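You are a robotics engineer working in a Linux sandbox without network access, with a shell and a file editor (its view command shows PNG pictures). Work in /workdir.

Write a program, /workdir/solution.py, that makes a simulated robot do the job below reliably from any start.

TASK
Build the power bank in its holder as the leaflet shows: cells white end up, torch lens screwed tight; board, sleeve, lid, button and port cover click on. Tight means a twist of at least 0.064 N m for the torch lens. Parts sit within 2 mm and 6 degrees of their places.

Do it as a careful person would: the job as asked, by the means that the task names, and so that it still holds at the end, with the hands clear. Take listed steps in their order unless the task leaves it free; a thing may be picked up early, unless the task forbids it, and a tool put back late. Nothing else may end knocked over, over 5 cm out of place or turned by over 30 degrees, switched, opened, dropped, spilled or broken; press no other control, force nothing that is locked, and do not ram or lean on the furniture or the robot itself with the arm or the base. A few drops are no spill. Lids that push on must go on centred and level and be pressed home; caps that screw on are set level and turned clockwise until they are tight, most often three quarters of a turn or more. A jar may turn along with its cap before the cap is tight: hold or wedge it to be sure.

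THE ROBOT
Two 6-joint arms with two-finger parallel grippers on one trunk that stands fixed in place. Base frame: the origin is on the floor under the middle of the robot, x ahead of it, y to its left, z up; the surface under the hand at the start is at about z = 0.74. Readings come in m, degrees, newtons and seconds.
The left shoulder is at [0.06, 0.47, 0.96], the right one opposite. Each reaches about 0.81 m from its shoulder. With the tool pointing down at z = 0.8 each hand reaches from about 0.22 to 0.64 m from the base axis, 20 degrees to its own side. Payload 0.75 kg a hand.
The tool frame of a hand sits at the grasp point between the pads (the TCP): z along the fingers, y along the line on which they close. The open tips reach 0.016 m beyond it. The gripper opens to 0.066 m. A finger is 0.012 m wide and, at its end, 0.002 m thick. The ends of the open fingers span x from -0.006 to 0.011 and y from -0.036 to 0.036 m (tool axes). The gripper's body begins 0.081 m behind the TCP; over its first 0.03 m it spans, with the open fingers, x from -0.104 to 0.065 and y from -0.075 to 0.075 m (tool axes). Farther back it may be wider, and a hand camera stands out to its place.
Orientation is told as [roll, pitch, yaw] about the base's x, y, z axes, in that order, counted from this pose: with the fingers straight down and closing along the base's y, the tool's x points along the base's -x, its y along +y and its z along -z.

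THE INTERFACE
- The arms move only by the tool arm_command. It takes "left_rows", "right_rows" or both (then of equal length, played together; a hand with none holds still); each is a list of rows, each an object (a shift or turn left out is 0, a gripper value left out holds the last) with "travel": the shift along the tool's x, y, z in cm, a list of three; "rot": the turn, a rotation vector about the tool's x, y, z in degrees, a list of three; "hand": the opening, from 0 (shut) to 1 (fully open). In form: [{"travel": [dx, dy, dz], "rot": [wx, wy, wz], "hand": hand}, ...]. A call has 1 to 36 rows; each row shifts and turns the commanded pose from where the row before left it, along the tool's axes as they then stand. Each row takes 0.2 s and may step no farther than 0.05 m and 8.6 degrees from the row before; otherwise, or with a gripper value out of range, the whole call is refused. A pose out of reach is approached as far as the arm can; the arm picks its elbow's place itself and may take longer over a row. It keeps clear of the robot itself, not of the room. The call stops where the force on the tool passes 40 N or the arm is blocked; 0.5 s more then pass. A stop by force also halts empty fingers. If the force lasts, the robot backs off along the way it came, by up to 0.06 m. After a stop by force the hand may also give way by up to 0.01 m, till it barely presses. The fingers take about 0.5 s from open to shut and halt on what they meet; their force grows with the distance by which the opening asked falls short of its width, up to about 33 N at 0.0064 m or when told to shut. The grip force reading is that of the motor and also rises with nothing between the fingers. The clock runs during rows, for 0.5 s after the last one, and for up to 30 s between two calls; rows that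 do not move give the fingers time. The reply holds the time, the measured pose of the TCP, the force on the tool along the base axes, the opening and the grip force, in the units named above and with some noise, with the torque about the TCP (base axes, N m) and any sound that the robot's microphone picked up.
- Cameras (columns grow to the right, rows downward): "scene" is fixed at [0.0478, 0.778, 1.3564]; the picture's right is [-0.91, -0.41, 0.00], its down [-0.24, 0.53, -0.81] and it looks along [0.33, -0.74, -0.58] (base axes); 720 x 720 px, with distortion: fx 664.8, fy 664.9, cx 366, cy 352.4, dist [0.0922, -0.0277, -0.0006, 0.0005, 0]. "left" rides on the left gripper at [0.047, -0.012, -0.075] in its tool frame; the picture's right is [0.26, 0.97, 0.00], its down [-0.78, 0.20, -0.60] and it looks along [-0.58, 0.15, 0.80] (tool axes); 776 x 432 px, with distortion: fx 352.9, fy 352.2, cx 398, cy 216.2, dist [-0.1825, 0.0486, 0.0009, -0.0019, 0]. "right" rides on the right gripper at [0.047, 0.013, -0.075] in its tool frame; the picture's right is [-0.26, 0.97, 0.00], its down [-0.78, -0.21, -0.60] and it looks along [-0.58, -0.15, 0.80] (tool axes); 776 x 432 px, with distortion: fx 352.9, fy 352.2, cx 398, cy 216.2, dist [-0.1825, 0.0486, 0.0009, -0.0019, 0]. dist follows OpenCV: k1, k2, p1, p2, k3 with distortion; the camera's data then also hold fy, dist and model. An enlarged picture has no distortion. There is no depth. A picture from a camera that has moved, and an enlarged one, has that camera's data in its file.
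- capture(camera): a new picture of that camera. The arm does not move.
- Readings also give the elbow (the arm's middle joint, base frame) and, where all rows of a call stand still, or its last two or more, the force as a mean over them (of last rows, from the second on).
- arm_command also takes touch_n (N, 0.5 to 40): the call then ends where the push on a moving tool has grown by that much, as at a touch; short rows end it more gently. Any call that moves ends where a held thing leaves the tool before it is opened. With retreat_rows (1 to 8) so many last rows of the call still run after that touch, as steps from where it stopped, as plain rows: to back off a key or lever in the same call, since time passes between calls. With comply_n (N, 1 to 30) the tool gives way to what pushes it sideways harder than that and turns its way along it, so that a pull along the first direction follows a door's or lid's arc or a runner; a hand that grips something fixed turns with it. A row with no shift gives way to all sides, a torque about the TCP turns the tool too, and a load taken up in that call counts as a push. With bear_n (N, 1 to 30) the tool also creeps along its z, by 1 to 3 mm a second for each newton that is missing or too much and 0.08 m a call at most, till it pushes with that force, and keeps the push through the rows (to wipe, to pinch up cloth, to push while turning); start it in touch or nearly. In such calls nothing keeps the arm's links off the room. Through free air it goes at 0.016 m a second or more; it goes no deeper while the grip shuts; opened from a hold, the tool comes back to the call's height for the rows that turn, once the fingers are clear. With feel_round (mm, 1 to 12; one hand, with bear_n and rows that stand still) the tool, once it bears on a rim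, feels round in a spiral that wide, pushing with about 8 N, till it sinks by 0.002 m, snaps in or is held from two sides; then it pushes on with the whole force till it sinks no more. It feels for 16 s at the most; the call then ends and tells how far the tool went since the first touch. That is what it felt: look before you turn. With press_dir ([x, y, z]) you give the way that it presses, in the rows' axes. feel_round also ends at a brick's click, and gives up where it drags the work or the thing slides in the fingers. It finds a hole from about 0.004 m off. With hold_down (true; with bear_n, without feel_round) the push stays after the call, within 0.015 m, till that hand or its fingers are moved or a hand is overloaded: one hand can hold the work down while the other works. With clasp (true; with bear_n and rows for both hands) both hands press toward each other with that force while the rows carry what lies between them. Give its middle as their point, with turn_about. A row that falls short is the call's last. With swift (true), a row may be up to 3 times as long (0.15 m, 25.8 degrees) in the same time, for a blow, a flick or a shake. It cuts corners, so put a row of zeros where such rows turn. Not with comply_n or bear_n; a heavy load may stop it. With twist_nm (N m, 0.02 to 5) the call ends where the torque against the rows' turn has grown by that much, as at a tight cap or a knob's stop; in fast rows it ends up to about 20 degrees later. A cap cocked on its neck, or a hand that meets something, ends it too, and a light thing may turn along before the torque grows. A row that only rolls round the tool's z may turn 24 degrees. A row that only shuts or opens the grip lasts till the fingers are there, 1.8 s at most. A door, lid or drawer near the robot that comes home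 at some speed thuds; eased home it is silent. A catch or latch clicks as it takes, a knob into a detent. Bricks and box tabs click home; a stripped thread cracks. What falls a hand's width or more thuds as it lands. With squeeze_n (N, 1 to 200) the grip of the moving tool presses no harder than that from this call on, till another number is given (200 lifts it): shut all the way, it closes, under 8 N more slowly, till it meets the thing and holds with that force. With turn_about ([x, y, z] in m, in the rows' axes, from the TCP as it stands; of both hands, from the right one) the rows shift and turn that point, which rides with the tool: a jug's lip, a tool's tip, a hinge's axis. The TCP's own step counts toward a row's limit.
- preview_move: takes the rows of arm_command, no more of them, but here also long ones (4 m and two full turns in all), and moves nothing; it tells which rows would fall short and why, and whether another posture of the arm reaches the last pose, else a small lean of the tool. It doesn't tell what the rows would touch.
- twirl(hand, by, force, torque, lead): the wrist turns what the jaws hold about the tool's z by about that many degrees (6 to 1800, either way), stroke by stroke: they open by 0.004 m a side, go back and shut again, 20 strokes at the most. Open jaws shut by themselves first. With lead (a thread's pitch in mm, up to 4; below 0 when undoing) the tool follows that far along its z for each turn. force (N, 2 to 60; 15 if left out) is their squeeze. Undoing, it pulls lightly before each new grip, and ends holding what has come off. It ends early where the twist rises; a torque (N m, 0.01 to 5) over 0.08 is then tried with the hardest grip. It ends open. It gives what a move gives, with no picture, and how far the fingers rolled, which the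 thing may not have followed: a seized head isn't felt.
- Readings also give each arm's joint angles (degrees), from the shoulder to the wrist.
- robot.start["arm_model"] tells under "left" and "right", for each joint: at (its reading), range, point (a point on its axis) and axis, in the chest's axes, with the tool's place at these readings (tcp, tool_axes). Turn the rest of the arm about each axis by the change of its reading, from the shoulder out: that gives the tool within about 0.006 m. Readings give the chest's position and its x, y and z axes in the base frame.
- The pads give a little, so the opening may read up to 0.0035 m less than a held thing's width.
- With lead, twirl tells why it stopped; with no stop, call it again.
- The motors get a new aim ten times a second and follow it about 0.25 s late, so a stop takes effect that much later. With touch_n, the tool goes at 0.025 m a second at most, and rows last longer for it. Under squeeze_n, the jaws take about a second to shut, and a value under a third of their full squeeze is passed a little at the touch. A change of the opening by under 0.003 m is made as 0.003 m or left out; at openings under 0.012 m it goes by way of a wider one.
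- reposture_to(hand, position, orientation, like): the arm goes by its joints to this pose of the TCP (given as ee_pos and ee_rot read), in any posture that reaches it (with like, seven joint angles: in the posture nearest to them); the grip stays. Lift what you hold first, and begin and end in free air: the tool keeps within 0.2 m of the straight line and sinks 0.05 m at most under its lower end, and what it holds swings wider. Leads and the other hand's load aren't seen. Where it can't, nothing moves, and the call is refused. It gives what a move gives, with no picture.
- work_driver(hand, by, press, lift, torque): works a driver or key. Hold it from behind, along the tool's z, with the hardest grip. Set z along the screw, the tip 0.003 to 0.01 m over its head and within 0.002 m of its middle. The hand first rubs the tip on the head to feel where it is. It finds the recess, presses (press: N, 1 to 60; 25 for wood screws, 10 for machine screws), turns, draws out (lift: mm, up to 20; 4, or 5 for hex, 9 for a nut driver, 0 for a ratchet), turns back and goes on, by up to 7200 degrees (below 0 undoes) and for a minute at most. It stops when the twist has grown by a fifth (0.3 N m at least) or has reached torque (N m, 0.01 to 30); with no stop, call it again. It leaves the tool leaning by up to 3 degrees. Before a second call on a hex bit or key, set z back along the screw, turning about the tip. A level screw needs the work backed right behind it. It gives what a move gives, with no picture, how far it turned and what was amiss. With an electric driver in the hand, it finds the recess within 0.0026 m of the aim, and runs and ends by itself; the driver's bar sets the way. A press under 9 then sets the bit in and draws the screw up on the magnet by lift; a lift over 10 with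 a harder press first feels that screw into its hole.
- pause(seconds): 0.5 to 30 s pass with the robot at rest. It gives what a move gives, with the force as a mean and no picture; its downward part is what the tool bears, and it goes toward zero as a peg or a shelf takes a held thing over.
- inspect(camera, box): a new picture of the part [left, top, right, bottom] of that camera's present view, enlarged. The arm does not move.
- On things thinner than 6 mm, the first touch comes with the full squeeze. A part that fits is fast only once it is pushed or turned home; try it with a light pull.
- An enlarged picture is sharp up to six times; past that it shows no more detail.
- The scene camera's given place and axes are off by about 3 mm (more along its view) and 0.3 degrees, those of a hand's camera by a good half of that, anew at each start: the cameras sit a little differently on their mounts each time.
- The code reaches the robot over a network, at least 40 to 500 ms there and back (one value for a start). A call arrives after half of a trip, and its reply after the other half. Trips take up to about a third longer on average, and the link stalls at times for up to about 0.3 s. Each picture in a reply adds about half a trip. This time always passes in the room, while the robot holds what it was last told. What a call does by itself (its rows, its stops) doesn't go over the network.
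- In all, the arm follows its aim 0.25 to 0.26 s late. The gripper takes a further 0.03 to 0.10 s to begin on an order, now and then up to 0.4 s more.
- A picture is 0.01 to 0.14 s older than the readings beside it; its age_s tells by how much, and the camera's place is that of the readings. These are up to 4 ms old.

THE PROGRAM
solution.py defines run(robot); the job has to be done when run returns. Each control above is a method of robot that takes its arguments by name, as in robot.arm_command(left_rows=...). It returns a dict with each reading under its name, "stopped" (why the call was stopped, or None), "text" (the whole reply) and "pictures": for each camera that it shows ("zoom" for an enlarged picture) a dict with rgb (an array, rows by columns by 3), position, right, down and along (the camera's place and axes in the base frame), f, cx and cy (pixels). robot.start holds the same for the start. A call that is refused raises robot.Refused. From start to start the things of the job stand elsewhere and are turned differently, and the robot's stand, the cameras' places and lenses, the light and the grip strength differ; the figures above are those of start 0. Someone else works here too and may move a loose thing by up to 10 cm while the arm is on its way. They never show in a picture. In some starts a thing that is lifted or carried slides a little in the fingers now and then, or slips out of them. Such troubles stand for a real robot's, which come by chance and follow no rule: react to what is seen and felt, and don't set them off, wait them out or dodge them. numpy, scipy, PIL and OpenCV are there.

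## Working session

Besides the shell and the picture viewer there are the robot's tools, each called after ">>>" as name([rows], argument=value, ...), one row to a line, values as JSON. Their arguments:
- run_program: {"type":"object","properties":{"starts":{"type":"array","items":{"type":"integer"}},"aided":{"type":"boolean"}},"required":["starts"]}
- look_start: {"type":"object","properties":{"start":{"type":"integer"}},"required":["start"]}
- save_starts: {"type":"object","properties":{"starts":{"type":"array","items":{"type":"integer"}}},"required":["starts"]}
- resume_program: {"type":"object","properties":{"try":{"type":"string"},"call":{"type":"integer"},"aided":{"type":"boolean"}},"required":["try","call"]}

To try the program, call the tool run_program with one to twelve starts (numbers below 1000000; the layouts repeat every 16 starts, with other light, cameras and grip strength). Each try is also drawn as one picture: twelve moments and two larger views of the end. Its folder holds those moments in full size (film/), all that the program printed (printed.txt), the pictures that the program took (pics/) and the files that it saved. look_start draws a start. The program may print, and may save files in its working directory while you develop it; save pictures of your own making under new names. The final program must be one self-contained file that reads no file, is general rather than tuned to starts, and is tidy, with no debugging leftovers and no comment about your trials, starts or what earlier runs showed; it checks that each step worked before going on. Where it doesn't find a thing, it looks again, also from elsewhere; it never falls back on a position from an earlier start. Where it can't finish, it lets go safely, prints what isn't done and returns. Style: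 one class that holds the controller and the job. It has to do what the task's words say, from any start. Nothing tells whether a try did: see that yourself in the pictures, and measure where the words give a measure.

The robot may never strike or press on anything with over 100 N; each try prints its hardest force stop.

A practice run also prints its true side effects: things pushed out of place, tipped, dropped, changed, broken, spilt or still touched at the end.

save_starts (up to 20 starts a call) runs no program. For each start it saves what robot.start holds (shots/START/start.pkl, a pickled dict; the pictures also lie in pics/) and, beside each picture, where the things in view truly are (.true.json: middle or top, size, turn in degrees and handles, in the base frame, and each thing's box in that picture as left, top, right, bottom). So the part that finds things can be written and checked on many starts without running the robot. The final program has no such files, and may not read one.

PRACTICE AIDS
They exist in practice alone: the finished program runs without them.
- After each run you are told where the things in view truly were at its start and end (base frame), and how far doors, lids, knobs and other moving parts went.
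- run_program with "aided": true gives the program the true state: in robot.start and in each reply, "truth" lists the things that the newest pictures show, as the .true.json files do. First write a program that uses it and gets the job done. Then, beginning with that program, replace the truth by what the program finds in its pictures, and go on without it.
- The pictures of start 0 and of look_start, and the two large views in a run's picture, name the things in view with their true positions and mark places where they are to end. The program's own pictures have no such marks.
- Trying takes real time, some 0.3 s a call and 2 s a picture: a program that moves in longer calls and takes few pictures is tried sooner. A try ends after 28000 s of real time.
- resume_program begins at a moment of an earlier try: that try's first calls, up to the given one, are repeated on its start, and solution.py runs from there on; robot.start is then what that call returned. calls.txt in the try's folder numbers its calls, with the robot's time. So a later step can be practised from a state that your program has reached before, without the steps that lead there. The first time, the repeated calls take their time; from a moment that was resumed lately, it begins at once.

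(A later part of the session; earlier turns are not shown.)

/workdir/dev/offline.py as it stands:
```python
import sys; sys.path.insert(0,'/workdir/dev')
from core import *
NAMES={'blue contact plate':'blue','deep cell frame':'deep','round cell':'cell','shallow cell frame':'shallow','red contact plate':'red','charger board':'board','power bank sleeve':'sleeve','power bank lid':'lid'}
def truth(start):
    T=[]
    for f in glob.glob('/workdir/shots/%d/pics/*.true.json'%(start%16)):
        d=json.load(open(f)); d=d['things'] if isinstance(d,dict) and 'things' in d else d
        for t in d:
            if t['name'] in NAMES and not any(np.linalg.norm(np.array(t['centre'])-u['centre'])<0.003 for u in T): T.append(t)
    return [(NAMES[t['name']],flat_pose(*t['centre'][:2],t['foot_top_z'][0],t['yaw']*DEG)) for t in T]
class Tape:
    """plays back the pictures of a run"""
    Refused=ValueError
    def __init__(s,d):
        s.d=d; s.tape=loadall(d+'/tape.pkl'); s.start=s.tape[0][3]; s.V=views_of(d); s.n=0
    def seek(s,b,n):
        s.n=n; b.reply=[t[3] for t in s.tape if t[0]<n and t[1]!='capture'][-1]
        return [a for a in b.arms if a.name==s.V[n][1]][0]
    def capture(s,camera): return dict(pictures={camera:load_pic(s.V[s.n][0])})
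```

```bash
cd /workdir; sed -n 1,340p src/g_job.py
```

```text
    # ------------------------------------------------------------ planning

    def gaps(self, T, opening, solids):
        """How far the fingers and the gripper's body stay from the solids and the table, as shares of what they need."""
        fingers, body = apply(T, finger_points(opening)), apply(T, BODY_POINTS)
        return np.array([min(clearance(fingers, solids), fingers[:, 2].min() - TABLE + 0.005) / 0.0015,
                         min(clearance(body, solids), body[:, 2].min() - TABLE) / 0.006])

    def stance_cost(self, arm, T, opening, solids, rise):
        """What it costs to stand at T and rise from there; infinite where the arm can't or would touch something."""
        q = joints_for(arm.shoulder, T)
        if wrist_of(T)[0] < 0.2 or abs(q[3]) > 75 * DEG or not 12 * DEG < q[4] < 118 * DEG or abs(q[5]) > 167 * DEG:
            return np.inf
        spare = min(self.spare(arm, T), self.spare(arm, shifted(T, rise * UP)))
        if spare < SPARE or (gaps := self.gaps(T, opening, solids)).min() < 1:
            return np.inf
        return reach_cost(spare) + np.sum(3 / gaps ** 2) + 0.1 * q[5] ** 2 + (T[2, 1] / 0.2) ** 2

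    def obstacles(self, near, *leave_out):
        return self.solids(leave_out, near[:3, 3], 0.22) + self.fixtures

    def stances(self, arm, part, task=None, ignore=()):
        """For each grip, the cost and pose of the best stance where a task lets go of the part, or else where it stands."""
        where, rise = part.pose, 0.02
        if task:
            where, rise = shifted(self.canted(task), max(task.leave, 0) * UP), task.top + 0.008 - max(task.leave, 0)
        solids = self.obstacles(where, part, *ignore)
        found = [(np.inf, None)] * len(grips_of(part.kind))
        for roll in (0.0,) if task or KINDS[part.kind].turns == ROUND else (0.0, ROLL, -ROLL):
            extra = ROLL_COST * abs(roll) / ROLL
            for k, (grip, holds) in enumerate(zip(grips_of(part.kind), holds_of(part.kind, roll))):
                if found[k][0] > extra and (grip.precise or not (task and task.base)):
                    tools = where @ holds
                    for T in tools[(spare_reach(arm.shoulder, wrist_of(tools)) > 0) & upright_enough(tools[:, 2])]:
                        found[k] = min(found[k], (extra + self.stance_cost(arm, T, grip.opening, solids, rise), T), key=lambda s: s[0])
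        return found

    def best_carry(self, arm, part, task, starts, ends):
        """The cheapest grip with which one arm takes the part from the one set of stances to the other."""
        grips = grips_of(part.kind)
        tried = [carry.grip for carry in self.failures if carry.arm is arm]
        costs = [grip.cost + start[0] + end[0] + sum(2 * (other is grip) + (abs(other.lean - grip.lean) < 10 * DEG) for other in tried)
                 for grip, start, end in zip(grips, starts, ends)]
        best = int(np.argmin(costs))
        return Record(cost=costs[best], arm=arm, part=part, task=task, grip=grips[best], pick=starts[best][1], place=ends[best][1])

    def free_spots(self, part):
        """The poses in which a part could be put on the bare table, in the middle of the bench; a fallen one also halfway up."""
        (length, width, _), turns = KINDS[part.kind].size, KINDS[part.kind].turns
        room = 10 * (turns == ROUND)
        spots = self.free_places(part, length + room, width + room, np.arange(0, 360 / turns, 15))
        return spots + [spot for tilt in halfway(part) for spot in self.turned_spots(part, tilt)]

    def turned_spots(self, part, tilt):
        length, width, _ = np.ptp(apply(tilt, hull_points(part.kind)), axis=0) / MM
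        length = max(length, KINDS[part.kind].size[0])
        return [spot @ tilt for spot in self.free_places(part, length + 10, max(width, 40), np.arange(0, 360, 30))]

    def free_places(self, part, length, width, yaws):
        front = self.all_of("holder")[0].pose[0, 3] - 0.21
        rim = raised(oblong(length + 16, width + 16, -0.8, step=8)[0], 0) * MM
        area = np.vstack([rim * share for share in (1, 0.65, 0.3)])
        spots = np.array([flat_pose(x, y, TABLE, yaw * DEG)
                          for x in front + np.arange(0.03, 0.3, 0.02) for y in np.arange(-0.34, 0.41, 0.02) for yaw in yaws])
        cells = np.round((np.einsum("sij,pj->spi", spots[:, :2, :3], area) + spots[:, None, :2, 3] - PLAN[0, 0]) / PLAN_STEP).astype(int)
        return [spot for spot in spots[self.bare[cells[..., 0], cells[..., 1]].all(1)]
                if clearance(apply(spot, area) + 0.005 * UP, self.solids([part], spot[:3, 3], 0.09) + self.fixtures) > 0.002]

    def reach_costs(self, kind, spots):
        """For each arm, spot and grip, about what it costs to hold a part there."""
        holds, spots = holds_of(kind), np.reshape(spots, (-1, 4, 4))
        wrists = np.einsum("sij,gtj->sgti", spots[:, :3, :3], wrist_of(holds)) + spots[:, None, None, :3, 3]
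        usable = upright_enough(np.einsum("sj,gtjk->sgtk", spots[:, 2, :3], holds[..., :3, :3])) & (wrists[..., 0] > 0.2)
        for corner in BODY_CORNERS:
            usable &= np.einsum("sj,gtj->sgt", spots[:, 2], holds @ corner) > TABLE + 0.006
        return [reach_cost(np.where(usable, spare_reach(arm.shoulder, wrists), 0).max(-1) - 0.005) + [grip.cost for grip in grips_of(kind)]
                for arm in self.arms]

    def relay(self, part, starts, spots, ends=None, limit=np.inf, ignore=()):
        """The first half of the cheapest way by one of these spots, with the cost of the whole; None if it passes the limit."""
        if not spots:
            return None
        best, reach, spots = None, self.reach_costs(part.kind, spots), np.array(spots)
        ends = ends or [[(0.0, None)] * len(starts[0])] * 2
        first, second = (np.array([(r + [cost for cost, _ in each]).min(1) for r, each in zip(reach, stances)]) for stances in (starts, ends))
        hopes = first.min(0) + second.min(0) + RELAY_COST
        for tried in range(40):
            index = hopes.argmin()
            if hopes[index] + 1 >= limit or (best and tried >= 10):
                break
            giver, taker = first[:, index].argmin(), second[:, index].argmin()
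            tips = np.isclose(tilt_of(spots[index]), TIPPED)
            task = changed(RECIPES["tip" if tips else "table"], base=None, offset=spots[index], tips=tips)
            there = {k: self.stances(self.arms[k], part, task, ignore) for k in {giver, taker}}
            carry = self.best_carry(self.arms[giver], part, task, starts[giver], there[giver])
            carry.then = self.best_carry(self.arms[taker], part, task, there[taker], ends[taker])
            carry.cost += RELAY_COST + carry.then.cost
            if carry.cost < limit:
                best, limit = carry, carry.cost
            alike = (spots[:, :3, :3] * spots[index, :3, :3]).sum((1, 2)) > 2.8
            hopes[alike & (np.linalg.norm(spots[:, :2, 3] - spots[index, :2, 3], axis=1) < 0.03)] = np.inf
        return best

    def cheapest(self, part, task, ignore=()):
        """The best first carry toward a part's place, direct or by a stop on the table."""
        starts = [self.stances(arm, part, None, ignore) for arm in self.arms]
        ends = [self.stances(arm, part, task, ignore) for arm in self.arms]
        direct = min((self.best_carry(arm, part, task, *pair) for arm, *pair in zip(self.arms, starts, ends)), key=lambda c: c.cost)
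        direct.then = direct
        if direct.cost < RELAY_COST + 1:
            return direct
        spots = self.free_spots(part)
        carry = self.relay(part, starts, spots, ends, direct.cost, ignore) or direct
        if carry.cost == np.inf and fallen(part):
            return self.righting(part, starts, spots, ignore) or direct
        return carry

    def righting(self, part, starts, spots, ignore):
        """A carry that brings a fallen part nearer to upright, or else turns it round as it lies so that this can be done."""
        anywhere = [[(0.0 if grip.precise else np.inf, None) for grip in grips_of(part.kind)]] * 2
        if carry := self.relay(part, starts, spots, anywhere, np.inf, ignore):
            return carry
        onward = [[(cost, None) for cost in costs.min(0, initial=np.inf)] for costs in self.reach_costs(part.kind, spots)]
        rest = max(rests_of(part.kind), key=lambda T: max((T @ turn)[2, :3] @ part.pose[2, :3] for turn in symmetries(part.kind)))
        return self.relay(part, starts, self.turned_spots(part, rest), onward, np.inf, ignore)

    def plan(self, part, task):
        """The next carry that helps a part to its place: of the part itself, or of one that stands in its way; None if there is none."""
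        carries = [self.cheapest(part, changed(task, cant=cant * DEG)) for cant in task.cants]
        carry = carries[np.argmin([each.cost + 0.6 * cant for each, cant in zip(carries, task.cants)])]
        if carry.cost < np.inf:
            return carry
        loose = [thing for thing in self.things if thing.kind not in ("holder", "rack") and not thing.built and thing is not part]
        wish = self.cheapest(part, task, loose)
        if wish.cost < np.inf:
            needs = [(T, each.grip.opening) for T, each in ((wish.pick, wish), (wish.then.place, wish.then)) if T is not None]
            keep_clear = np.vstack([apply(T, np.vstack([finger_points(opening), BODY_POINTS])) for T, opening in needs])
            gaps = [min(self.gaps(T, opening, placed_solids(thing)).min() for T, opening in needs) for thing in loose]
            for thing in [loose[k] for k in np.argsort(gaps) if gaps[k] < 1]:
                spots = [spot for spot in self.free_spots(thing)
                         if np.linalg.norm(spot[:2, 3] - keep_clear[:, :2], axis=1).min() > KINDS[thing.kind].size[0] * MM / 2 + 0.03]
                if carry := self.relay(thing, [self.stances(arm, thing) for arm in self.arms], spots):
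                    return carry
        return None

    def early_fetch(self):
        """A carry that brings out a part which the finished stack would hem in; None if there is no such part."""
        holder, fixtures = self.all_of("holder")[0], self.fixtures
        stack = placed_solids(Record(shape=[block(114, 51, 0, 96)], pose=holder.pose))
        for part in self.things:
            if part.kind in LATE_PARTS and np.linalg.norm((part.pose - holder.pose)[:2, 3]) < 0.14:
                now = [self.stances(arm, part) for arm in self.arms]
                self.fixtures = fixtures + stack
                later = [self.stances(arm, part) for arm in self.arms]
                first, second = (min(cost + grip.cost for each in stances for (cost, _), grip in zip(each, grips_of(part.kind)))
                                 for stances in (now, later))
                carry = self.relay(part, now, self.free_spots(part)) if second > first + RELAY_COST else None
                self.fixtures = fixtures
                if carry:
                    return carry
        return None

    # ------------------------------------------------------------ picking

    def attach(self, arm, part, grip):
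        """Enters a part in the map as held: the fingers have set it square and midway between them."""
        tool = self.tool(arm)
        meant = inverse(tool) @ likest(part.kind, part.pose, grip.pose, tool)
        square, pad = rotation(np.cross(meant[:3, 1], (0, 1, 0))), apply(meant, grip.pad)
        part.in_hand = pose(square, pad * (1, 0, 1) - square @ pad) @ inverse(tool) @ part.pose
        arm.held, arm.grip, arm.shaken = part, grip, True
        self.forget(part.slot, self.play(arm, 0.7, 0.4, 0.8, 1))

    def jostle(self, arm, task):
        """Allows for a touch having moved the held part in the fingers, and what is built."""
        if arm.held and arm.held.kind not in SMALL_PARTS:
            self.loosen(arm.held, self.play(arm, 0.2, 0.05, 0.5, 0.15))
            arm.shaken = True
        for thing in self.things:
            if thing.built and thing.kind != "tray" and task.jostle:
                thing.touched = True
                self.loosen(thing, (task.jostle if thing.kind in SWAYING else 0.12) ** 2 * spread_of((1, 1, 0.2), 0.7))

    def detach(self, arm):
        part = arm.held
        part.in_hand = arm.held = None
        self.forget(part.slot, DROPS[0])
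        return part

    def approach(self, arm, goal, opening=None):
        """Goes to a pose by way of a look from above it; goal gives that pose as the map has it."""
        self.make_room(arm)
        room = TABLE + 0.085 - apply(goal(), self.outline_points(arm, FULL_OPENING))[:, 2].min()
        self.travel(arm, self.in_reach(arm, shifted(goal(), max(room, 0) * UP)), opening)
        self.look(arm)
        if room > 0.01:
            self.slide(arm, goal())
            self.look(arm)

    def confirm(self, arm, thing):
        """Makes sure that the last picture showed a thing, looking again from a little higher if it didn't."""
        if not (thing.seen and thing.seen.good):
            self.rise(arm, 0.02)
            self.look(arm)
        if not (thing.seen and thing.seen.good):
            raise RuntimeError(f"the {thing.kind} isn't where it should be")

    def rehearse(self, carry):
        """Looks at a part's place with the empty hand, as the part will hide it."""
        solids = self.obstacles(carry.place)
        for back in np.arange(0.01, 0.1, 0.005):
            T = shifted(carry.place, back * (UP - carry.place[:3, 2]) / 2)
            if self.gaps(T, FULL_OPENING, solids)[0] > 7:
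                break
        hold = inverse(self.goal(carry.task)) @ T
        self.approach(carry.arm, lambda: self.goal(carry.task) @ hold, FULL_OPENING)

    def grasp(self, arm, part, grip, goal, **options):
        """Shuts the fingers on a part at a pose of the tool."""
        slack = (1.7, grip.leeway, 1.3, 1.8)
        if not self.steer(arm, goal, slack, tries=12) and np.abs(self.miss(arm, goal, TIP_MIDDLE) / slack_scale(slack)).max() > 3:
            raise RuntimeError(f"the fingers don't get round the {part.kind}")
        self.set_fingers(arm, 0, **options)
        arm.width = self.reply[arm.name + "_width"]
        if not (-0.003 if grip.precise else -0.005) < arm.width + 0.0012 - grip.width < 0.003:
            self.set_fingers(arm, grip.opening, squeeze_n=200)
            self.empty_grasps += 1
            raise RuntimeError(f"the fingers missed the {part.kind}")
        self.empty_grasps = 0
        self.attach(arm, part, grip)

    def pick(self, carry):
        arm, part = carry.arm, carry.part
        hold = inverse(part.pose) @ carry.pick

        def above(height):
            T = shifted(likest(part.kind, part.pose, hold, carry.pick), -min(self.empty_grasps, 2) * 1.2 * MM * UP)
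            too_low = TABLE - 0.3 * MM - apply(T, finger_points(carry.grip.opening))[:, 2].min()
            return shifted(T, height * way_out(carry.grip, T) + max(too_low, 0) * UP)

        self.approach(arm, lambda: above(0.035), carry.grip.opening)
        self.confirm(arm, part)
        self.slide(arm, above(0.006))
        self.look(arm)
        self.grasp(arm, part, carry.grip, above(0))
        if not self.on_seat(part, carry.task):
            self.rise(arm, 0.035)
        self.look(arm)
        self.confirm(arm, part)

    # ------------------------------------------------------------ placing

    def goal(self, task):
        """The pose at which a task's part is to end: level over its base, or as given on the table."""
        if not task.base:
            return task.offset
        entry = task.base.pose @ shifted(task.offset, task.entry * UP)
        return flat_pose(*(entry[:3, 3] - task.entry * UP), yaw_of(entry))

    def canted(self, task):
        """A task's goal, tilted about the edge that is next to the robot."""
        return nudged(self.goal(task), np.array([0, 0, 0.022 * np.sin(task.cant), 0, -task.cant, 0]))

    def within(self, part, task, slack):
        """Whether a part stands at its goal within the slack."""
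        miss = difference(part.pose, likest(part.kind, self.goal(task), np.eye(4), part.pose))
        return np.abs(miss / slack_scale(slack)).max() < 1

    def on_seat(self, part, task):
        """Whether a part that snaps on stands where it only has to be worked home."""
        return self.threaded(part, task) or (task.force and self.within(part, task, ON_SEAT))

    def threaded(self, part, task):
        """Whether a part stands round the one that it has to pass, which it would drag along if it were pulled off."""
        return task and task.over and self.within(part, task, (8, task.top / MM - 3, 10, 10))

    def above(self, carry, height):
        """The tool's pose that holds the part so high over its goal."""
        return likest(carry.part.kind, shifted(self.canted(carry.task), height * UP), inverse(carry.part.in_hand), carry.place)

    def height(self, carry):
        """How far the part stands above its goal."""
        return carry.part.pose[2, 3] - self.canted(carry.task)[2, 3]

    def hover(self, carry, height):
        """Takes a look with the held part at a height above its goal."""
        self.slide(carry.arm, self.above(carry, height), 0.006)
        self.look(carry.arm)

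    def land(self, carry, height, attempt=0, depth=0.004):
        """Sets the held part down on what it meets at a height above its goal, farther round with each attempt; gives its miss."""
        arm, point = carry.arm, carry.part.in_hand[:3, 3]
        goal = shifted(self.above(carry, height), rot_z(2.4 * attempt)[:, 0] * 0.4 * MM * np.sqrt(max(attempt - 2, 0)))
        self.tap(arm, goal, point, depth)
        self.jostle(arm, carry.task)
        return self.miss(arm, goal, point) * LEVEL

    def lower(self, carry, line, to):
        """Lowers the held part, harder where it sticks, till the tool is so high above a pose; tells whether it got there."""
        arm, point, stalls = carry.arm, carry.part.in_hand[:3, 3], 0
        while (height := self.height(carry)) > to + 0.002 and stalls < 3:
            goal = shifted(line, max(height - 0.006, to - 0.002) * UP)
            self.slide(arm, goal, 0.003, lead=2.5 * stalls * self.strain(arm, point))
            self.jostle(arm, carry.task)
            if self.height(carry) > height - 0.002:
                stalls += 1
            elif stalls:
                stalls -= 1
            else:
                self.correct(arm, self.miss(arm, goal, point), point)
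        return stalls < 3

    def enter(self, carry, rim, depth):
        """Works the held part past a rim and on down to a depth, both as heights above its goal."""
        landings, sunk = [rim], False
        for attempt in range(36):
            if sunk or attempt % 3 == 0:
                self.hover(carry, rim + 0.006)
            level = np.clip(np.median(landings), rim - 0.003, rim)
            miss = self.land(carry, level, attempt)
            landings.append(self.height(carry))
            sunk, trim = landings[-1] < level - SUNK, carry.arm.trim
            if sunk and self.lower(carry, shifted(self.tool(carry.arm), -landings[-1] * UP), depth):
                return
            carry.arm.trim = trim
            self.correct(carry.arm, miss, carry.part.in_hand[:3, 3])
        raise RuntimeError(f"the {carry.part.kind} doesn't go in")

    def centre(self, carry, height):
        """Sets the held part down again and again till it stands right over its goal."""
        for attempt in range(30):
            if attempt % 6 == 0:
                self.hover(carry, height + 0.006)
            miss = self.land(carry, height)
            if np.abs(miss / slack_scale(carry.task.slack)).max() < 1 + attempt / 20:
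                return
            self.correct(carry.arm, miss, carry.part.in_hand[:3, 3])
        raise RuntimeError(f"the {carry.part.kind} can't be centred")

    def engage(self, carry, beside, inside):
```

```bash
cd /workdir; sed -n 341,684p src/g_job.py
```

```text
        """Sets the held part down again and again till it is in a close fit, and pushes it home if it snaps."""
        arm, task, pushed = carry.arm, carry.task, True
        mark, highest = carry.part.in_hand[:3, 3], -np.inf
        for attempt in range(16 if task.over else 36):
            if pushed or attempt % 4 == 0:
                self.hover(carry, beside + 0.006)
            point, gate = carry.part.in_hand[:3, 3], (beside + inside) / 2 + min(attempt, 14) * 0.1 * MM
            miss = self.land(carry, beside, max(attempt - 4, 0), 0.006)
            off = np.abs(miss / slack_scale(task.slack)).max()
            highest = max(highest, apply(self.reading(arm), mark)[2])
            pushed = centred = off < 1.2 + 0.05 * attempt
            if centred and self.height(carry) > gate:
                self.push(arm, task, 9, point)
            sunk = apply(self.reading(arm), mark)[2] < highest - 0.55 * (beside - inside) and self.height(carry) < beside - MM
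            if (centred and self.height(carry) < gate) or (sunk and off < 3.5):
                pushed, highest = True, -np.inf
                self.push(arm, task, task.force, point, 0.0025)
                if not task.force:
                    return
                if not self.snapped and self.height(carry) < inside + (0.5 + 0.1 * attempt) * MM:
                    self.look(arm)
                    if tilt_of(carry.part.pose) < 3 * DEG:
                        return
            if self.snapped:
                return
            self.correct(arm, miss, point)
        raise RuntimeError(f"the {carry.part.kind} doesn't go on")

    def push(self, arm, task, force, point, travel=0.02):
        """Presses straight down on a point, harder step by step, till something snaps in or the point slides away."""
        q, start, strain = self.joints(arm), apply(self.tool(arm), point), self.strain(arm, point)
        for level in np.arange(force % 6 + 6, force + 1, 6):
            drive = np.clip(2 * level * strain / looseness(arm.shoulder, q)[1], -1, 1) * (1 - SHOULDER / 2)
            if (self.snapped or self.send(arm, [self.aim_for(arm, q + level * strain, drive)] * 3)
                    or np.linalg.norm((way := apply(self.tool(arm), point) - start)[:2]) > 0.003 or -way[2] > travel):
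                break
        self.send(arm, [self.aim_for(arm, self.joints(arm) + 3 * strain)] * 2)
        self.jostle(arm, task)

    def bring_down(self, carry):
        """Carries the held part over its goal, and down round the part that it has to pass."""
        task, first = carry.task, carry
        if task.over:
            guide = self.all_of(task.over)[0]
            offset = pose(None, (self.goal(task) - guide.pose)[2, 3] * UP)
            first = changed(carry, task=changed(task, base=guide, offset=offset, entry=task.top))
            self.watched.append(guide)
        self.approach(carry.arm, lambda: self.above(first, task.top + 0.015))
        if task.base:
            self.confirm(carry.arm, carry.part)
        if task.over:
            self.steer(carry.arm, self.above(first, task.top + 0.005), (1, 2, 0.8, 0.8), carry.part.in_hand[:3, 3])
            self.enter(first, task.top, task.top - 0.008)
            self.lower(carry, self.above(carry, 0), task.rim + 0.005)

    def place(self, carry):
        """Brings the held part to its goal and lets go of it."""
        arm, part, task = carry.arm, carry.part, carry.task
        if not self.on_seat(part, task):
            self.bring_down(carry)
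        if task.rim and self.height(carry) > task.rim - 0.005:
            self.enter(carry, task.rim, task.leave if task.seat is None else task.seat[0] + 0.005)
        if task.seat is not None and task.seat[0] > task.seat[1]:
            self.engage(carry, *task.seat)
        elif task.seat is not None:
            self.centre(carry, task.seat[0])
        elif not task.rim:
            self.hover(carry, task.leave + 0.004)
            self.steer(arm, self.above(carry, task.leave), task.slack, part.in_hand[:3, 3], 20)
        self.release(arm, task, 0.03)
        if task.tips:
            self.remove(part)
            self.search(part.kind, [flat_pose(*task.offset[:2, 3], TABLE, yaw_of(task.offset))])
        else:
            self.look(arm)
            self.confirm(arm, part)

    def release(self, arm, task, rise):
        """Lets go and rises; the map then has the part at its goal, about as surely as what it stands on."""
        self.set_fingers(arm, arm.grip.opening - 0.002, squeeze_n=200)
        part = self.detach(arm)
        part.pose = self.goal(task)
        self.forget(part.slot, LET_GO)
        if task.base:
            self.tie(part, task.base, LET_GO)
        self.rise(arm, rise, way=way_out(arm.grip, self.tool(arm)))

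    # ------------------------------------------------------------ finishing off

    def touch(self, part, spot):
        """Sets shut fingertips down on a spot of a part; gives the arm, and the point of its tool that touches."""
        solids = self.obstacles(part.pose, part)

        def point(R):
            return TIP_MIDDLE - (TIP_HALF_WIDTH * np.clip(R[2, 0] / 0.1, -1, 1), 0, 0)

        def above(R, height):
            return pose(R, apply(part.pose, spot) + height * UP - R @ point(R))

        options = [(self.stance_cost(arm, above(R, 0.002), 0, solids, 0.02) + (lean / 16) ** 2, arm, R) for arm in self.arms
                   for lean in LEANS for R in [rot_z(yaw * DEG) @ DOWN @ rot_y(lean * DEG) for yaw in range(0, 360, 15)]]
        cost, arm, R = min(options, key=lambda option: option[0])
        if cost == np.inf:
            raise RuntimeError(f"no hand can touch the {part.kind}")
        self.approach(arm, lambda: above(R, 0.025), 0.03)
        self.slide(arm, above(R, 0.01), 0.006, opening=0)
        self.steer(arm, above(R, 0.005), (1, 1.5, 2, 3), point(R))
        self.tap(arm, above(R, 0), point(R), depth=0.004)
        return arm, point(R)

    def look_again(self, arm, part):
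        """Lifts the fingertips off a part and sees where that now stands."""
        self.rise(arm, 0.03)
        self.set_fingers(arm, 0.05)
        self.loosen(part, spread_of((1.5, 1.5, 3), (3, 3, 1.5)))
        self.look(arm)
        self.confirm(arm, part)

    def press(self, part, task):
        """Presses a part home with the shut fingers."""
        arm, point = self.touch(part, task.spot)
        self.push(arm, task, task.force, point)
        self.look_again(arm, part)

    def drag(self, part, spot, by):
        """Draws a part along under the shut fingers."""
        arm, _ = self.touch(part, spot)
        self.slide(arm, shifted(self.tool(arm), by - 0.005 * UP), 0.002)
        self.look_again(arm, part)

    def coax(self, part, task):
        """Draws a plate off the rim on which it has caught, by the spot that is farthest from its place."""
        goal = likest(part.kind, self.goal(task), np.eye(4), part.pose)
        spots = grid_points((0, -32, 32), (0, -9, 9), KINDS[part.kind].size[2])
        misses = apply(goal, spots) - apply(part.pose, spots)
        worst = np.argmax(np.linalg.norm(misses, axis=1) - 0.03 * np.linalg.norm(spots, axis=1))
        downhill = part.pose[:3, 2] * (1, 1, 0)
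        self.drag(part, spots[worst], misses[worst] * (1.5, 1.5, 0) + 0.006 * downhill / max(np.linalg.norm(downhill), 0.05))

    def best_stroke(self, part):
        """The arm, the grip and the pose to begin at, for the longest stroke that turns a round part."""
        solids = self.obstacles(part.pose, part)
        strokes = []
        for arm in self.arms:
            for grip, holds in zip(grips_of(part.kind), holds_of(part.kind)):
                tools = flat_pose(*part.pose[:3, 3]) @ holds[::-1]
                costs = np.array([self.stance_cost(arm, T, grip.opening, solids, 0.008) for T in tools])
                for first, T in enumerate(tools):
                    worst = np.maximum.accumulate(np.roll(costs, -first)[:9])
                    strokes.append((min(worst[1:] + grip.cost - np.arange(8) * 1.5), arm, grip, T))
        return min(strokes, key=lambda stroke: stroke[0])[1:]

    def stroke(self, arm, task):
        """Turns the held part clockwise as far as the arm can; gives the angle, and whether the twist ended it."""
        part, start, axis = arm.held, self.tool(arm), self.goal(task)[:3, 3]
        solids = self.obstacles(part.pose, part)
        centred = likest(part.kind, flat_pose(*axis[:2], part.pose[2, 3]), inverse(part.in_hand), start)
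        path = []
        for angle in np.arange(1, 25) * -5 * DEG:
            T = pose(None, axis) @ flat_pose(0, 0, 0, angle) @ pose(None, -axis) @ centred
            if path and self.stance_cost(arm, shifted(T, 0.003 * UP), arm.grip.opening, solids, 0.005) == np.inf:
                break
            path.append(shifted(T, -0.002 * UP))
        stopped = self.follow(arm, path, twist_nm=TWIST)
        return -difference(self.tool(arm), start)[5], stopped

    def screw(self, part, task):
        """Turns a part on its neck till the twist stops two strokes in a row, or it is down and the fingers only slip round it."""
        arm, grip, start = self.best_stroke(part)
        hold = inverse(flat_pose(*part.pose[:3, 3])) @ start

        def above(height):
            goal = self.goal(task)[:3, 3]
            return flat_pose(*goal[:2], goal[2] + np.clip(part.pose[2, 3] - goal[2], 0, task.seat[1]) + height) @ hold

        self.approach(arm, lambda: above(0.02), grip.opening)
        turned, stops = 0.0, 0
        for _ in range(60):
            self.grasp(arm, part, grip, above(0), squeeze_n=SCREW_SQUEEZE * max(1, turned / (900 * DEG)))
            angle, stopped = self.stroke(arm, task)
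            self.release(arm, task, 0.02)
            turned, stops = turned + angle, stops + 1 if stopped else 0
            if stops >= 2 and angle < 30 * DEG:
                return True
            self.follow(arm, self.way(arm, self.tool(arm), above(0.02)), grip.opening)
            self.look(arm)
            if turned > MOST_TURN or not self.within(part, task, ON_NECK):
                break
        return self.within(part, task, SCREWED_DOWN)

    def secure(self, part, task):
        """Finishes off a part if it stands at its place; tells whether it is now as it should be."""
        if part.kind == "lens":
            return self.within(part, task, ON_NECK) and self.screw(part, task)
        if task.force:
            for _ in range(2):
                if not self.snapped and task.spot is not None and self.on_seat(part, task):
                    self.press(part, task)
            return self.snapped and self.within(part, task, NEAR)
        for _ in range(6):
            if part.kind == "blue" and self.within(part, task, NEAR) and not self.within(part, task, HOME):
                self.coax(part, task)
        return self.within(part, task, CELL_HOME if part.kind == "cell" else HOME)

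    # ------------------------------------------------------------ the job

    def free_hands(self, task=None):
        """Puts down what a hand still holds, on the table if it comes away freely, and lifts both hands clear."""
        for arm in self.arms:
            try:
                if (part := arm.held) and not self.threaded(part, task):
                    self.rise(arm, max(TABLE + 0.115 - part.pose[2, 3], 0.01), 0.006)
                    starts = [[(0.0 if other is arm and grip is arm.grip else np.inf, None) for grip in grips_of(part.kind)] for other in self.arms]
                    if carry := self.relay(part, starts, self.free_spots(part)):
                        self.place(carry)
            except RuntimeError as trouble:
                print(f"While putting it aside: {trouble}.")
            if arm.held:
                self.slide(arm, shifted(self.tool(arm), self.settled(arm.held)[:3, 3] - arm.held.pose[:3, 3]), 0.006, opening=0)
                self.set_fingers(arm, arm.grip.opening, squeeze_n=200)
                self.detach(arm)
            if self.tool(arm)[2, 3] < TABLE + 0.15:
                self.rise(arm, 0.035)

    def settled(self, part):
        """Where a part would come to rest if it sank straight down."""
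        points, solids, drop = apply(part.pose, hull_points(part.kind)), self.solids([part]), 0.0
        while points[:, 2].min() - drop > TABLE + MM and clearance(points - drop * UP, solids) > -0.5 * MM:
            drop += MM
        return shifted(part.pose, -drop * UP)

    def loose_parts(self, kind, task):
        """The parts of a kind that are still to be fitted, the nearest first and those that have fallen beside the holder last."""
        while all(thing.built for thing in self.all_of(kind)):
            self.search(kind)
        goal = self.goal(task)[:3, 3]

        def order(thing):
            distance = np.linalg.norm((middle_of(kind, thing.pose) - goal)[:2])
            return fallen(thing) and distance > 0.07, distance

        return sorted((thing for thing in self.all_of(kind) if not thing.built), key=order)

    def at_goal(self, part, task, distance=0.016):
        return part.kind == task.kind and np.linalg.norm((part.pose - self.goal(task))[:2, 3]) < distance

    def guesses(self, part, task):
        """Where a part that has got out of hand may have come to rest."""
        goal = self.goal(task)
        if not self.at_goal(part, task, 0.03):
            return [self.settled(part)]
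        return [shifted(goal, 0.002 * UP), self.settled(part), shifted(goal, task.entry * UP)]

    def install(self, kind, base, at):
        """Takes one step after another, by where the map has the part, till that is in its place; gives the part."""
        task = changed(RECIPES[kind], kind=kind, base=self.all_of(base)[0], offset=pose(None, np.array(at) * MM))
        self.snapped, self.failures, troubles = False, [], 0
        for _ in range(24):
            parts = self.loose_parts(kind, task)
            part, carry = parts[0], None
            try:
                self.watched = [part, task.base]
                if self.secure(part, task):
                    part.built = True
                    return part
                if self.at_goal(part, task):
                    parts = [part]
                carry = (kind == "deep" and self.early_fetch()) or next(filter(None, (self.plan(each, task) for each in parts)), None)
                if not carry:
                    raise RuntimeError(f"no hand can bring the {kind} to its place")
                part = carry.part
                self.watched = [part, task.base]
                if carry.task.base and (kind, carry.arm.name) not in self.rehearsed:
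                    self.rehearse(carry)
                    self.rehearsed.add((kind, carry.arm.name))
                else:
                    self.pick(carry)
                    self.snapped = False
                    self.place(carry)
            except (RuntimeError, self.robot.Refused) as trouble:
                print(f"Trying again: {trouble}.")
                self.failures += [carry] if carry else []
                self.free_hands(task)
                if (troubles := troubles + 1) > 7:
                    break
                self.remove(part)
                self.search(part.kind, self.guesses(part, task))
        raise LookupError(f"the {kind} couldn't be fitted")

    def absent_cells(self):
        """Looks at the cells in their frame from all round; drops from the map and gives those that aren't there."""
        cells = self.watched = self.all_of("cell")
        for cell in cells:
            self.loosen(cell, spread_of(1, 1))
        views = self.look_round(middle_of("deep", self.all_of("deep")[0].pose) + 0.04 * UP)
        for view in views:
            self.place_view(view)
        absent = [cell for cell in cells if sum(self.vote(view, cell, self.examine(view, cell)) for view in views) < 0]
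        for cell in absent:
            self.remove(cell)
        return absent

    def take_stock(self):
        """Maps the bench, with the holder's length along the robot's -y and the tray as a thing that has some play in it."""
        self.survey(SIGNS)
        if self.missing("holder"):
            self.search("holder")
        holder = self.all_of("holder")[0]
        holder.pose, holder.shape = holder.pose @ flat_pose(0, 0, 0, np.pi * (holder.pose[1, 0] > 0)), BARE_HOLDER
        tray = self.add_thing("tray", holder.pose, 0)
        tray.built = True
        self.tie(tray, holder, spread_of((0.5, 0.5, 0.05), (0.05, 0.05, 0.3)))

    def build(self):
        steps, checks = list(STEPS), 0
        try:
            self.take_stock()
            while steps:
                self.install(*steps[0]).step = steps[0]
                self.cover_up(steps.pop(0)[0])
                if steps and steps[0][0] == "shallow":
                    steps[:0] = [cell.step for cell in self.absent_cells()]
                    if (checks := checks + 1) > 4:
                        raise LookupError("the cells don't stay in their frame")
            print("The power bank is built.")
        except (LookupError, RuntimeError, self.robot.Refused) as trouble:
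            print(f"Giving up: {trouble}. Not fitted: {', '.join(step[0] for step in steps)}.")
            self.free_hands()
        for arm in self.arms:
            self.park(arm)

    def cover_up(self, kind):
        """Drops from the map what the part that has just been fitted hides or makes hard to tell."""
        if kind == "sleeve":
            self.things = [thing for thing in self.things if not thing.built or thing.kind == "sleeve"]
        if kind == "lid":
            self.all_of("lid")[0].shape = FITTED_LID
        for below in self.things:
            if below.kind in {"deep": ("tray",), "shallow": ("deep", "cell"), "lid": ("sleeve",)}.get(kind, ()):
                below.shape = [piece for piece in below.shape if piece.kind == "solid"]


def run(robot):
    Builder(robot).build()
```

```bash
cd /workdir; python3 dev/dry.py 7 > /tmp/d7.txt 2>&1; grep -vE "look|steer|^    [fp] " /tmp/d7.txt | tail -60 | cut -c1-200; cat dev/dry.py
```

```text
Trying again: no hand can bring the button to its place.
FAILED at 897 1260s
f guesses and self.search_round(kind, guesses[0], guesses):
                   ~~~~~~~~~~~~~~~~~^^^^^^^^^^^^^^^^^^^^^^^^^^^
  File "/workdir/solution.py", line 2481, in search_round
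    s.checkpoint('round%d'%s.robot.n); say(s.t(),'ROUND',kind,fp(near)); c0=cpu(); r=super().search_round(kind,near,*a); say(s.t(),'FOUND' if r else 'NOT FOUND',fp(s.things[-1].pose) if r else '','cpu
                                                                                     ~~~~~~~~~~~~~~~~~~~~^^^^^^^^^^^^^^
  File "/workdir/solution.py", line 1529, in search_round
    found = at_guesses(DROPS[0]) or self.discover(views, kind, near)
            ~~~~~~~~~~^^^^^^^^^^
  File "/workdir/solution.py", line 1527, in at_guesses
    return any(self.adopt(kind, guess, spread, view, views) for guess in guesses for view in views)
  File "/workdir/solution.py", line 1527, in <genexpr>
    return any(self.adopt(kind, guess, spread, view, views) for guess in guesses for view in views)
               ~~~~~~~~~~^^^^^^^^^^^^^^^^^^^^^^^^^^^^^^^^^^
  File "/workdir/solution.py", line 1395, in adopt
    votes = [1 if found.good else -1]
                  ^^^^^^^^^^
AttributeError: 'types.SimpleNamespace' object has no attribute 'good'

left err [0.0 0.0 0.0 0.0 0.0 0.0] [0.0 0.0 0.0 0.0 0.0 0.0] [0.0 0.0 0.0 0.0 0.0 0.0] [0.0 0.0 0.0 0.0 0.0 0.0]
right err [0.0 0.0 0.0 0.0 0.0 0.0] [0.0 0.0 0.0 0.0 0.0 0.0] [0.0 0.0 0.0 0.0 0.0 0.0] [0.0 0.0 0.0 0.0 0.0 0.0]
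897 1260s END cpu 83

# dry run of solution.py against an ideal robot whose looks always succeed, to catch slips of the pen
import sys,os,pickle,numpy as np
sys.path.insert(0,'/workdir/dev'); import p1
W=p1.world(int(sys.argv[1]) if len(sys.argv)>1 else 0)
os.makedirs('/tmp/dry',exist_ok=True); os.chdir('/tmp/dry')
exec(compile(open('/workdir/solution.py').read(),'/workdir/solution.py','exec'))
from scipy.spatial.transform import Rotation as Ro
class Dry:
    Refused=ValueError
    def __init__(s):
        s.start=W.robot.start; s.T={h:read_pose(s.start,h) for h in HANDS}; s.M={h:inverse(s.T[h])@camera_pose(s.start['pictures'][h]) for h in HANDS}; s.r={k:v for k,v in s.start.items() if k not in('arm_model','pictures')}; s.r['stopped']=None; s.r['text']=''
    def arm_command(s,**kw):
        if 'twist_nm' in kw and s.c>=4: kw={k:v[:1] if k.endswith('rows') else v for k,v in kw.items()}
        for h in HANDS:
            for row in kw.get(h+'_rows',[]):
                assert np.linalg.norm(row['travel'])<5 and np.linalg.norm(row['rot'])<8.6
                s.T[h]=s.T[h]@pose(rotation(np.array(row['rot'])*DEG),np.array(row['travel'])/100); s.r['t']+=0.2
                if 'hand' in row: s.r[h+'_width']=max(row['hand']*0.066,G[0]-0.0012)
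            s.r[h+'_ee_pos']=s.T[h][:3,3].copy(); s.r[h+'_ee_rot']=Ro.from_matrix(s.T[h][:3,:3]@DOWN).as_euler('xyz',degrees=True)
        s.r['t']+=0.5; s.r['text']=''; s.r['stopped']='twist' if 'twist_nm' in kw and s.count()>4 else None; return dict(s.r)
    c=0
    def count(s): s.c+=1; return s.c
    def twirl(s,**kw): return dict(s.r)
    reposture_to=twirl
    def capture(s,camera):
        C=s.T[camera]@s.M[camera]; p=dict(s.start['pictures'][camera]); p.update(position=C[:3,3],right=C[:3,0],down=C[:3,1],along=C[:3,2])
        return dict(pictures={camera:p})
G=[0]
looseness=lambda s,q:(np.zeros(6),np.full(6,1e-6))
_grasp=Builder.grasp
def grasp(s,arm,part,grip,*a,**k): G[0]=grip.width; _grasp(s,arm,part,grip,*a,**k)
Builder.grasp=grasp
def survey(s,*a):
    if not s.things:
        s.view_from(s.arms[0],s.vantage(s.arms[0],(0.3,0.3,1.09),(0.4,0.3,0.74)))
        for t in W.things: t.kind=='tray' or s.add_thing(t.kind,t.pose,np.eye(6)*1e-6)
        while s.missing('cell'): s.add_thing('cell',flat_pose(0.3,0.3+0.03*s.missing('cell'),TABLE),np.eye(6)*1e-6)
        s.fixtures=W.fixtures; s.bare=W.bare
Builder.survey=survey
Builder.match=lambda s,v,t,w=0: Record(good=True,count=50,whole=50,share=1,surprise=0,spread=np.eye(6)*1e-8)
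Builder.examine=lambda *a: Record(share=1); Builder.vote=lambda *a: 1
def push(s,arm,task,f,p,*a,_p=Builder.push):
    T=s.tool(arm); r=_p(s,arm,task,f,p,*a); s.slide(arm,T); s.snapped|=f>20 and not (arm.held and arm.held.kind in('lid','cover')); return r
Builder.push=push
run(Dry()); print(open('log.txt').read()[-1500:])
```

```bash
cd /workdir; grep -E "PLAN|PRINT|SEC|REL" /tmp/dry/log.txt | tail -40 | cut -c1-200
```

```text
462 592s REL shallow [0.0 0.0 0.0 0.0 0.0 0.0] 
462 592s PLAN shallow [404.0 20.0 740.0 0.0 0.0 90.0] left direct cost 7.1 lean 40 at [42.0 -0.0 6.9] cpu 0.3
469 612s PLAN shallow [404.0 20.0 740.0 0.0 0.0 90.0] left direct cost 7.1 lean 40 at [42.0 -0.0 6.9] cpu 0.3
490 636s REL shallow [0.0 0.0 0.0 0.0 0.0 0.0] 
490 636s PLAN red [544.0 -140.0 751.0 0.0 0.0 -90.0] right relay [404.0 0.0 740.0 0.0 0.0 90.0] cost 13.8 lean -8 at [-5.0 0.0 7.1] cpu 1.2
516 673s REL red [0.0 0.0 0.0 0.0 0.0 0.0] 
516 673s PLAN red [404.0 0.0 740.0 0.0 0.0 90.0] left direct cost 6.0 lean 40 at [0.0 0.0 7.3] cpu 0.1
523 693s PLAN red [404.0 0.0 740.0 0.0 0.0 90.0] left direct cost 6.0 lean 40 at [0.0 0.0 7.3] cpu 0.2
544 716s REL red [0.0 0.0 0.0 0.0 0.0 0.0] 
544 716s PLAN board [632.0 -140.0 747.0 0.0 0.0 -90.0] right relay [444.0 0.0 740.0 0.0 0.0 -90.0] cost 24.2 lean 24 at [35.0 0.0 11.2] cpu 5.4
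570 755s REL board [0.0 0.0 0.0 0.0 0.0 0.0] 
570 755s PLAN board [444.0 0.0 740.0 0.0 0.0 -90.0] left direct cost 10.1 lean -48 at [-15.0 0.0 4.0] cpu 2.9
577 775s PLAN board [444.0 0.0 740.0 0.0 0.0 -90.0] left direct cost 10.1 lean -48 at [-15.0 0.0 4.0] cpu 2.7
601 803s REL board [0.0 0.0 0.0 0.0 0.0 0.0] snapped
601 803s SEC board True [0.0 0.0 0.0 0.0 0.0 0.0]
601 803s PLAN sleeve [579.0 -298.0 740.0 0.0 0.0 176.0] right relay [444.0 -20.0 740.0 0.0 0.0 0.0] cost 14.3 lean -8 at [-0.0 -0.0 74.0] cpu 1.6
624 835s REL sleeve [0.0 0.0 0.0 0.0 0.0 0.0] 
624 835s PLAN sleeve [444.0 -20.0 740.0 0.0 0.0 0.0] left direct cost 6.5 lean 48 at [30.0 -0.0 72.7] cpu 0.4
631 856s PLAN sleeve [444.0 -20.0 740.0 0.0 0.0 0.0] left direct cost 6.5 lean 48 at [30.0 -0.0 72.7] cpu 0.5
670 912s REL sleeve [0.0 0.0 0.0 0.0 0.0 0.0] snapped
670 912s SEC sleeve True [0.0 0.0 0.0 0.0 0.0 0.0]
670 912s PLAN lid [450.0 -420.0 740.0 0.0 0.0 28.6] right relay [424.0 20.0 740.0 0.0 0.0 -105.0] cost 15.2 lean 16 at [0.0 -0.0 12.2] cpu 1.7
696 951s REL lid [0.0 0.0 0.0 0.0 0.0 -0.0] 
696 951s PLAN lid [424.0 20.0 740.0 0.0 0.0 -105.0] left direct cost 7.1 lean 40 at [-42.0 -0.0 11.6] cpu 0.2
703 974s PLAN lid [424.0 20.0 740.0 0.0 0.0 -105.0] left direct cost 7.1 lean 40 at [-42.0 -0.0 11.6] cpu 0.2
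728 1001s REL lid [0.0 0.0 0.0 0.0 0.0 0.0] 
740 1017s SEC lid True [0.0 0.0 0.0 0.0 0.0 0.0]
740 1017s PLAN lens [300.0 400.0 740.0 0.0 0.0 28.6] left direct cost 2.6 lean 32 at [0.0 -0.0 8.5] cpu 0.1
743 1023s PLAN lens [300.0 400.0 740.0 0.0 0.0 28.6] left direct cost 2.6 lean 32 at [0.0 -0.0 8.5] cpu 0.1
768 1059s REL lens [0.0 0.0 0.0 0.0 0.0 0.0] 
813 1130s SEC lens True [0.0 0.0 0.0 0.0 0.0 0.0]
813 1130s PLAN cover [300.0 450.0 740.0 0.0 0.0 28.6] left relay [404.0 80.0 740.0 0.0 0.0 120.0] cost 16.2 lean 8 at [-0.0 0.0 6.6] cpu 0.9
836 1162s REL cover [0.0 0.0 0.0 0.0 0.0 0.0] 
836 1162s PLAN cover [404.0 80.0 740.0 0.0 0.0 120.0] right direct cost 9.0 lean 48 at [0.0 0.0 6.9] cpu 0.7
843 1182s PLAN cover [404.0 80.0 740.0 0.0 0.0 120.0] right direct cost 9.0 lean 48 at [0.0 0.0 6.9] cpu 0.7
868 1208s REL cover [0.0 0.0 0.0 0.0 0.0 0.0] 
880 1225s SEC cover True [0.0 0.0 0.0 0.0 0.0 0.0]
880 1225s PLAN button [250.0 400.0 740.0 0.0 0.0 28.6] NONE cpu 0.5
PRINT Trying again: no hand can bring the button to its place.
PRINT f guesses and self.search_round(kind, guesses[0], guesses):
```

```bash
cd /workdir; (python3 dev/p1.py 0 1 2 3 4 5 6 7 > /tmp/pa.txt 2>&1 &) ; python3 dev/p1.py 8 9 10 11 12 13 14 15 > /tmp/pb.txt 2>&1; sleep 60; cat /tmp/pa.txt /tmp/pb.txt
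```

```text
0 blu L-8/2|dee L0/1|sha R40/5|red L-24/4|boa R-48/7|sle R-16/8 L0/0|lid R40/5|len L0/0|cov L0/2|but L8/2 cpu 13
1 blu L16/3|dee L16/1|sha R-16/10 L16/1|red R-16/10 L16/2|boa R8/7sle R40/17* L16/1|sle R24/10 L16/1|lid R24/10 L-16/2|len L-8/1|cov L24/3|but L16/2 cpu 26
2 blu L-8/2|dee L8/0|sha R32/3|red R32/3|boa R0/9 L0/1|sle R32/3|lid R32/3|len L0/0|cov L0/1|but L8/2 cpu 16
3 blu R32/4|dee L-8/1|sha R32/2|red R32/3|boa R-32/8|sle R32/3|lid R32/2|len L0/1|cov L16/3|but L16/2 cpu 13
4 blu R32/4|dee L-24/4|sha R32/2|red R32/3|boa R-24/22* L32/2|sle R32/3|lid R32/3|len L16/2|cov L40/5|but L24/3 cpu 11
5 blu L-8/2|dee L0/1|sha R24/10 L0/0|red L32/4|boa L16/15* L0/1|sle R-32/10 L-8/1|lid R24/10 L0/1|len L0/0|cov L8/3|but L8/2 cpu 21
6 blu L-8/3|dee L0/1|sha R40/6|red R48/6|boa R48/7|sle R-8/14* L-8/1|lid R40/5|len L0/0|cov L16/3|but L8/2 cpu 13
8 blu R-8/2|dee R-8/1|sha R16/1|red R-8/1|boa R-8/1|sle R16/1|lid R16/1|len L24/2|cov L40/6|but L24/3 cpu 11
9 blu L-8/2|dee L0/0|sha R32/5|red R40/6|boa R-8/9 L8/1|sle R40/5|lid R40/4|len L0/0|cov L16/3|but L8/2 cpu 14
10 blu L24/5|dee L24/4|sha R32/12 L32/2|red R32/14 L24/3|boa R48/21* L32/3|sle R-32/13 L32/3|lid R32/13 L32/3|len L16/2|cov L32/4|but L24/3 cpu 18
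11 blu L24/4|dee L16/2|sha R32/12 L24/2|red R40/13 L24/2|boa L-48/7|sle R48/14 L24/2|lid R40/13 L24/2|len L-8/1|cov L24/4|but L16/3 cpu 13
12 blu L-8/2|dee L0/1|sha R40/4|red R40/6|boa R40/9|sle R-16/15* L-8/1|lid R40/4|len L0/0|cov L16/3|but L8/2 cpu 14
13 blu L0/1|dee L8/0|sha R-48/8|red L0/1|boa L-8/2|sle R-16/9 L8/0|lid R40/5|len L0/0|cov L0/1|but L8/2 cpu 16
14 blu L-8/2|dee L8/0|sha R24/2|red R24/3|boa R24/2|sle R24/2|lid R24/2|len L0/0|cov L0/2|but L8/2 cpu 13
15 blu L-32/7|dee L24/3|sha R40/4|red R40/6|boa R-16/19* L32/2|sle R48/4|lid R40/4|len L16/2|cov L40/5|but L24/3 cpu 12
```

```bash
cd /workdir; sleep 30; cat /tmp/pa.txt | tail -2; ls runs | tail -40 | tr '\n' ' '; grep -l "button" runs/*/printed.txt | head; for d in runs/0{29,3}*_start*; do s=${d##*start}; if [ $((s%16)) -eq 7 ]; then echo $d; grep -E "PLAN (cover|button|lens)" $d/log.txt | cut -c1-160 | uniq -f3; tail -2 $d/printed.txt; fi; done
```

```text
6 blu L-8/3|dee L0/1|sha R40/6|red R48/6|boa R48/7|sle R-8/14* L-8/1|lid R40/5|len L0/0|cov L16/3|but L8/2 cpu 13
7 blu L0/7dee L-8/8cel L-8/8cel L-8/8cel L0/7cel L0/7cel L0/8cel L40/23c4|dee L32/8c4|sha R-8/16 L40/7|red R-8/14 L40/6|boa R24/24* L-48/10|sle R-8/14 L48/7|lid R16/15 L40/7|len L32/3|cov L8/16 R48/9|but NONE cpu 63
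031_start88 031_start89 031_start90 031_start91 032_start100 032_start101 032_start102 032_start103 032_start104 032_start105 032_start106 032_start107 032_start96 032_start97 032_start98 032_start99 033_start101 033_start102 033_start96 033_start97 033_start98 033_start99 034_start100 034_start101 034_start103 034_start96 034_start97 034_start98 035_start112 035_start113 035_start114 035_start115 035_start116 035_start117 035_start118 035_start119 035_start120 035_start121 035_start122 035_start123 runs/028_start48/printed.txt
runs/028_start49/printed.txt
runs/028_start50/printed.txt
runs/028_start51/printed.txt
runs/028_start52/printed.txt
runs/028_start53/printed.txt
runs/028_start54/printed.txt
runs/028_start55/printed.txt
runs/028_start57/printed.txt
runs/028_start58/printed.txt
runs/030_start71
                                     ~~~~~~~~~~^^^^^^^^^^^^^
KeyError: 'arm_model'
runs/031_start87
Trying again: the sleeve doesn't go in.
FAILED at 1415 2300s
runs/032_start103
Trying again: no hand can bring the sleeve to its place.
Giving up: the sleeve couldn't be fitted. Not fitted: sleeve, lid, lens, cover, button.
runs/034_start103
runs/035_start119
669 1179s PLAN lens [448.9 341.6 739.1 -1.3 0.2 6.0] left direct cost 2.4 lean 24 at [0.0 -0.0 8.4] cpu 0.2
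673 1191s PLAN lens [448.9 341.6 739.1 -1.3 0.2 6.0] left direct cost 2.4 lean 24 at [0.0 -0.0 8.4] cpu 0.1
982 1832s PLAN cover [477.9 178.6 740.8 -2.8 1.2 69.7] left relay [404.9 60.0 740.0 0.0 0.0 120.0] cost 16.3 lean 0 at [0.0 0.0 6.7] cpu 0.9
1007 1869s PLAN cover [405.5 59.1 739.0 0.6 0.8 120.2] left direct cost 9.0 lean 48 at [0.0 0.0 6.9] cpu 0.6
1118 2024s PLAN button [529.0 -16.1 740.5 0.4 -0.4 1.0] left direct cost 7.2 lean 40 at [0.0 -0.0 7.2] cpu 0.1
1121 2033s PLAN button [529.0 -16.1 740.5 0.4 -0.5 1.0] left direct cost 7.2 lean 40 at [0.0 -0.0 7.2] cpu 0.1
The power bank is built.grep: runs/030_start71/log.txt: No such file or directory
```

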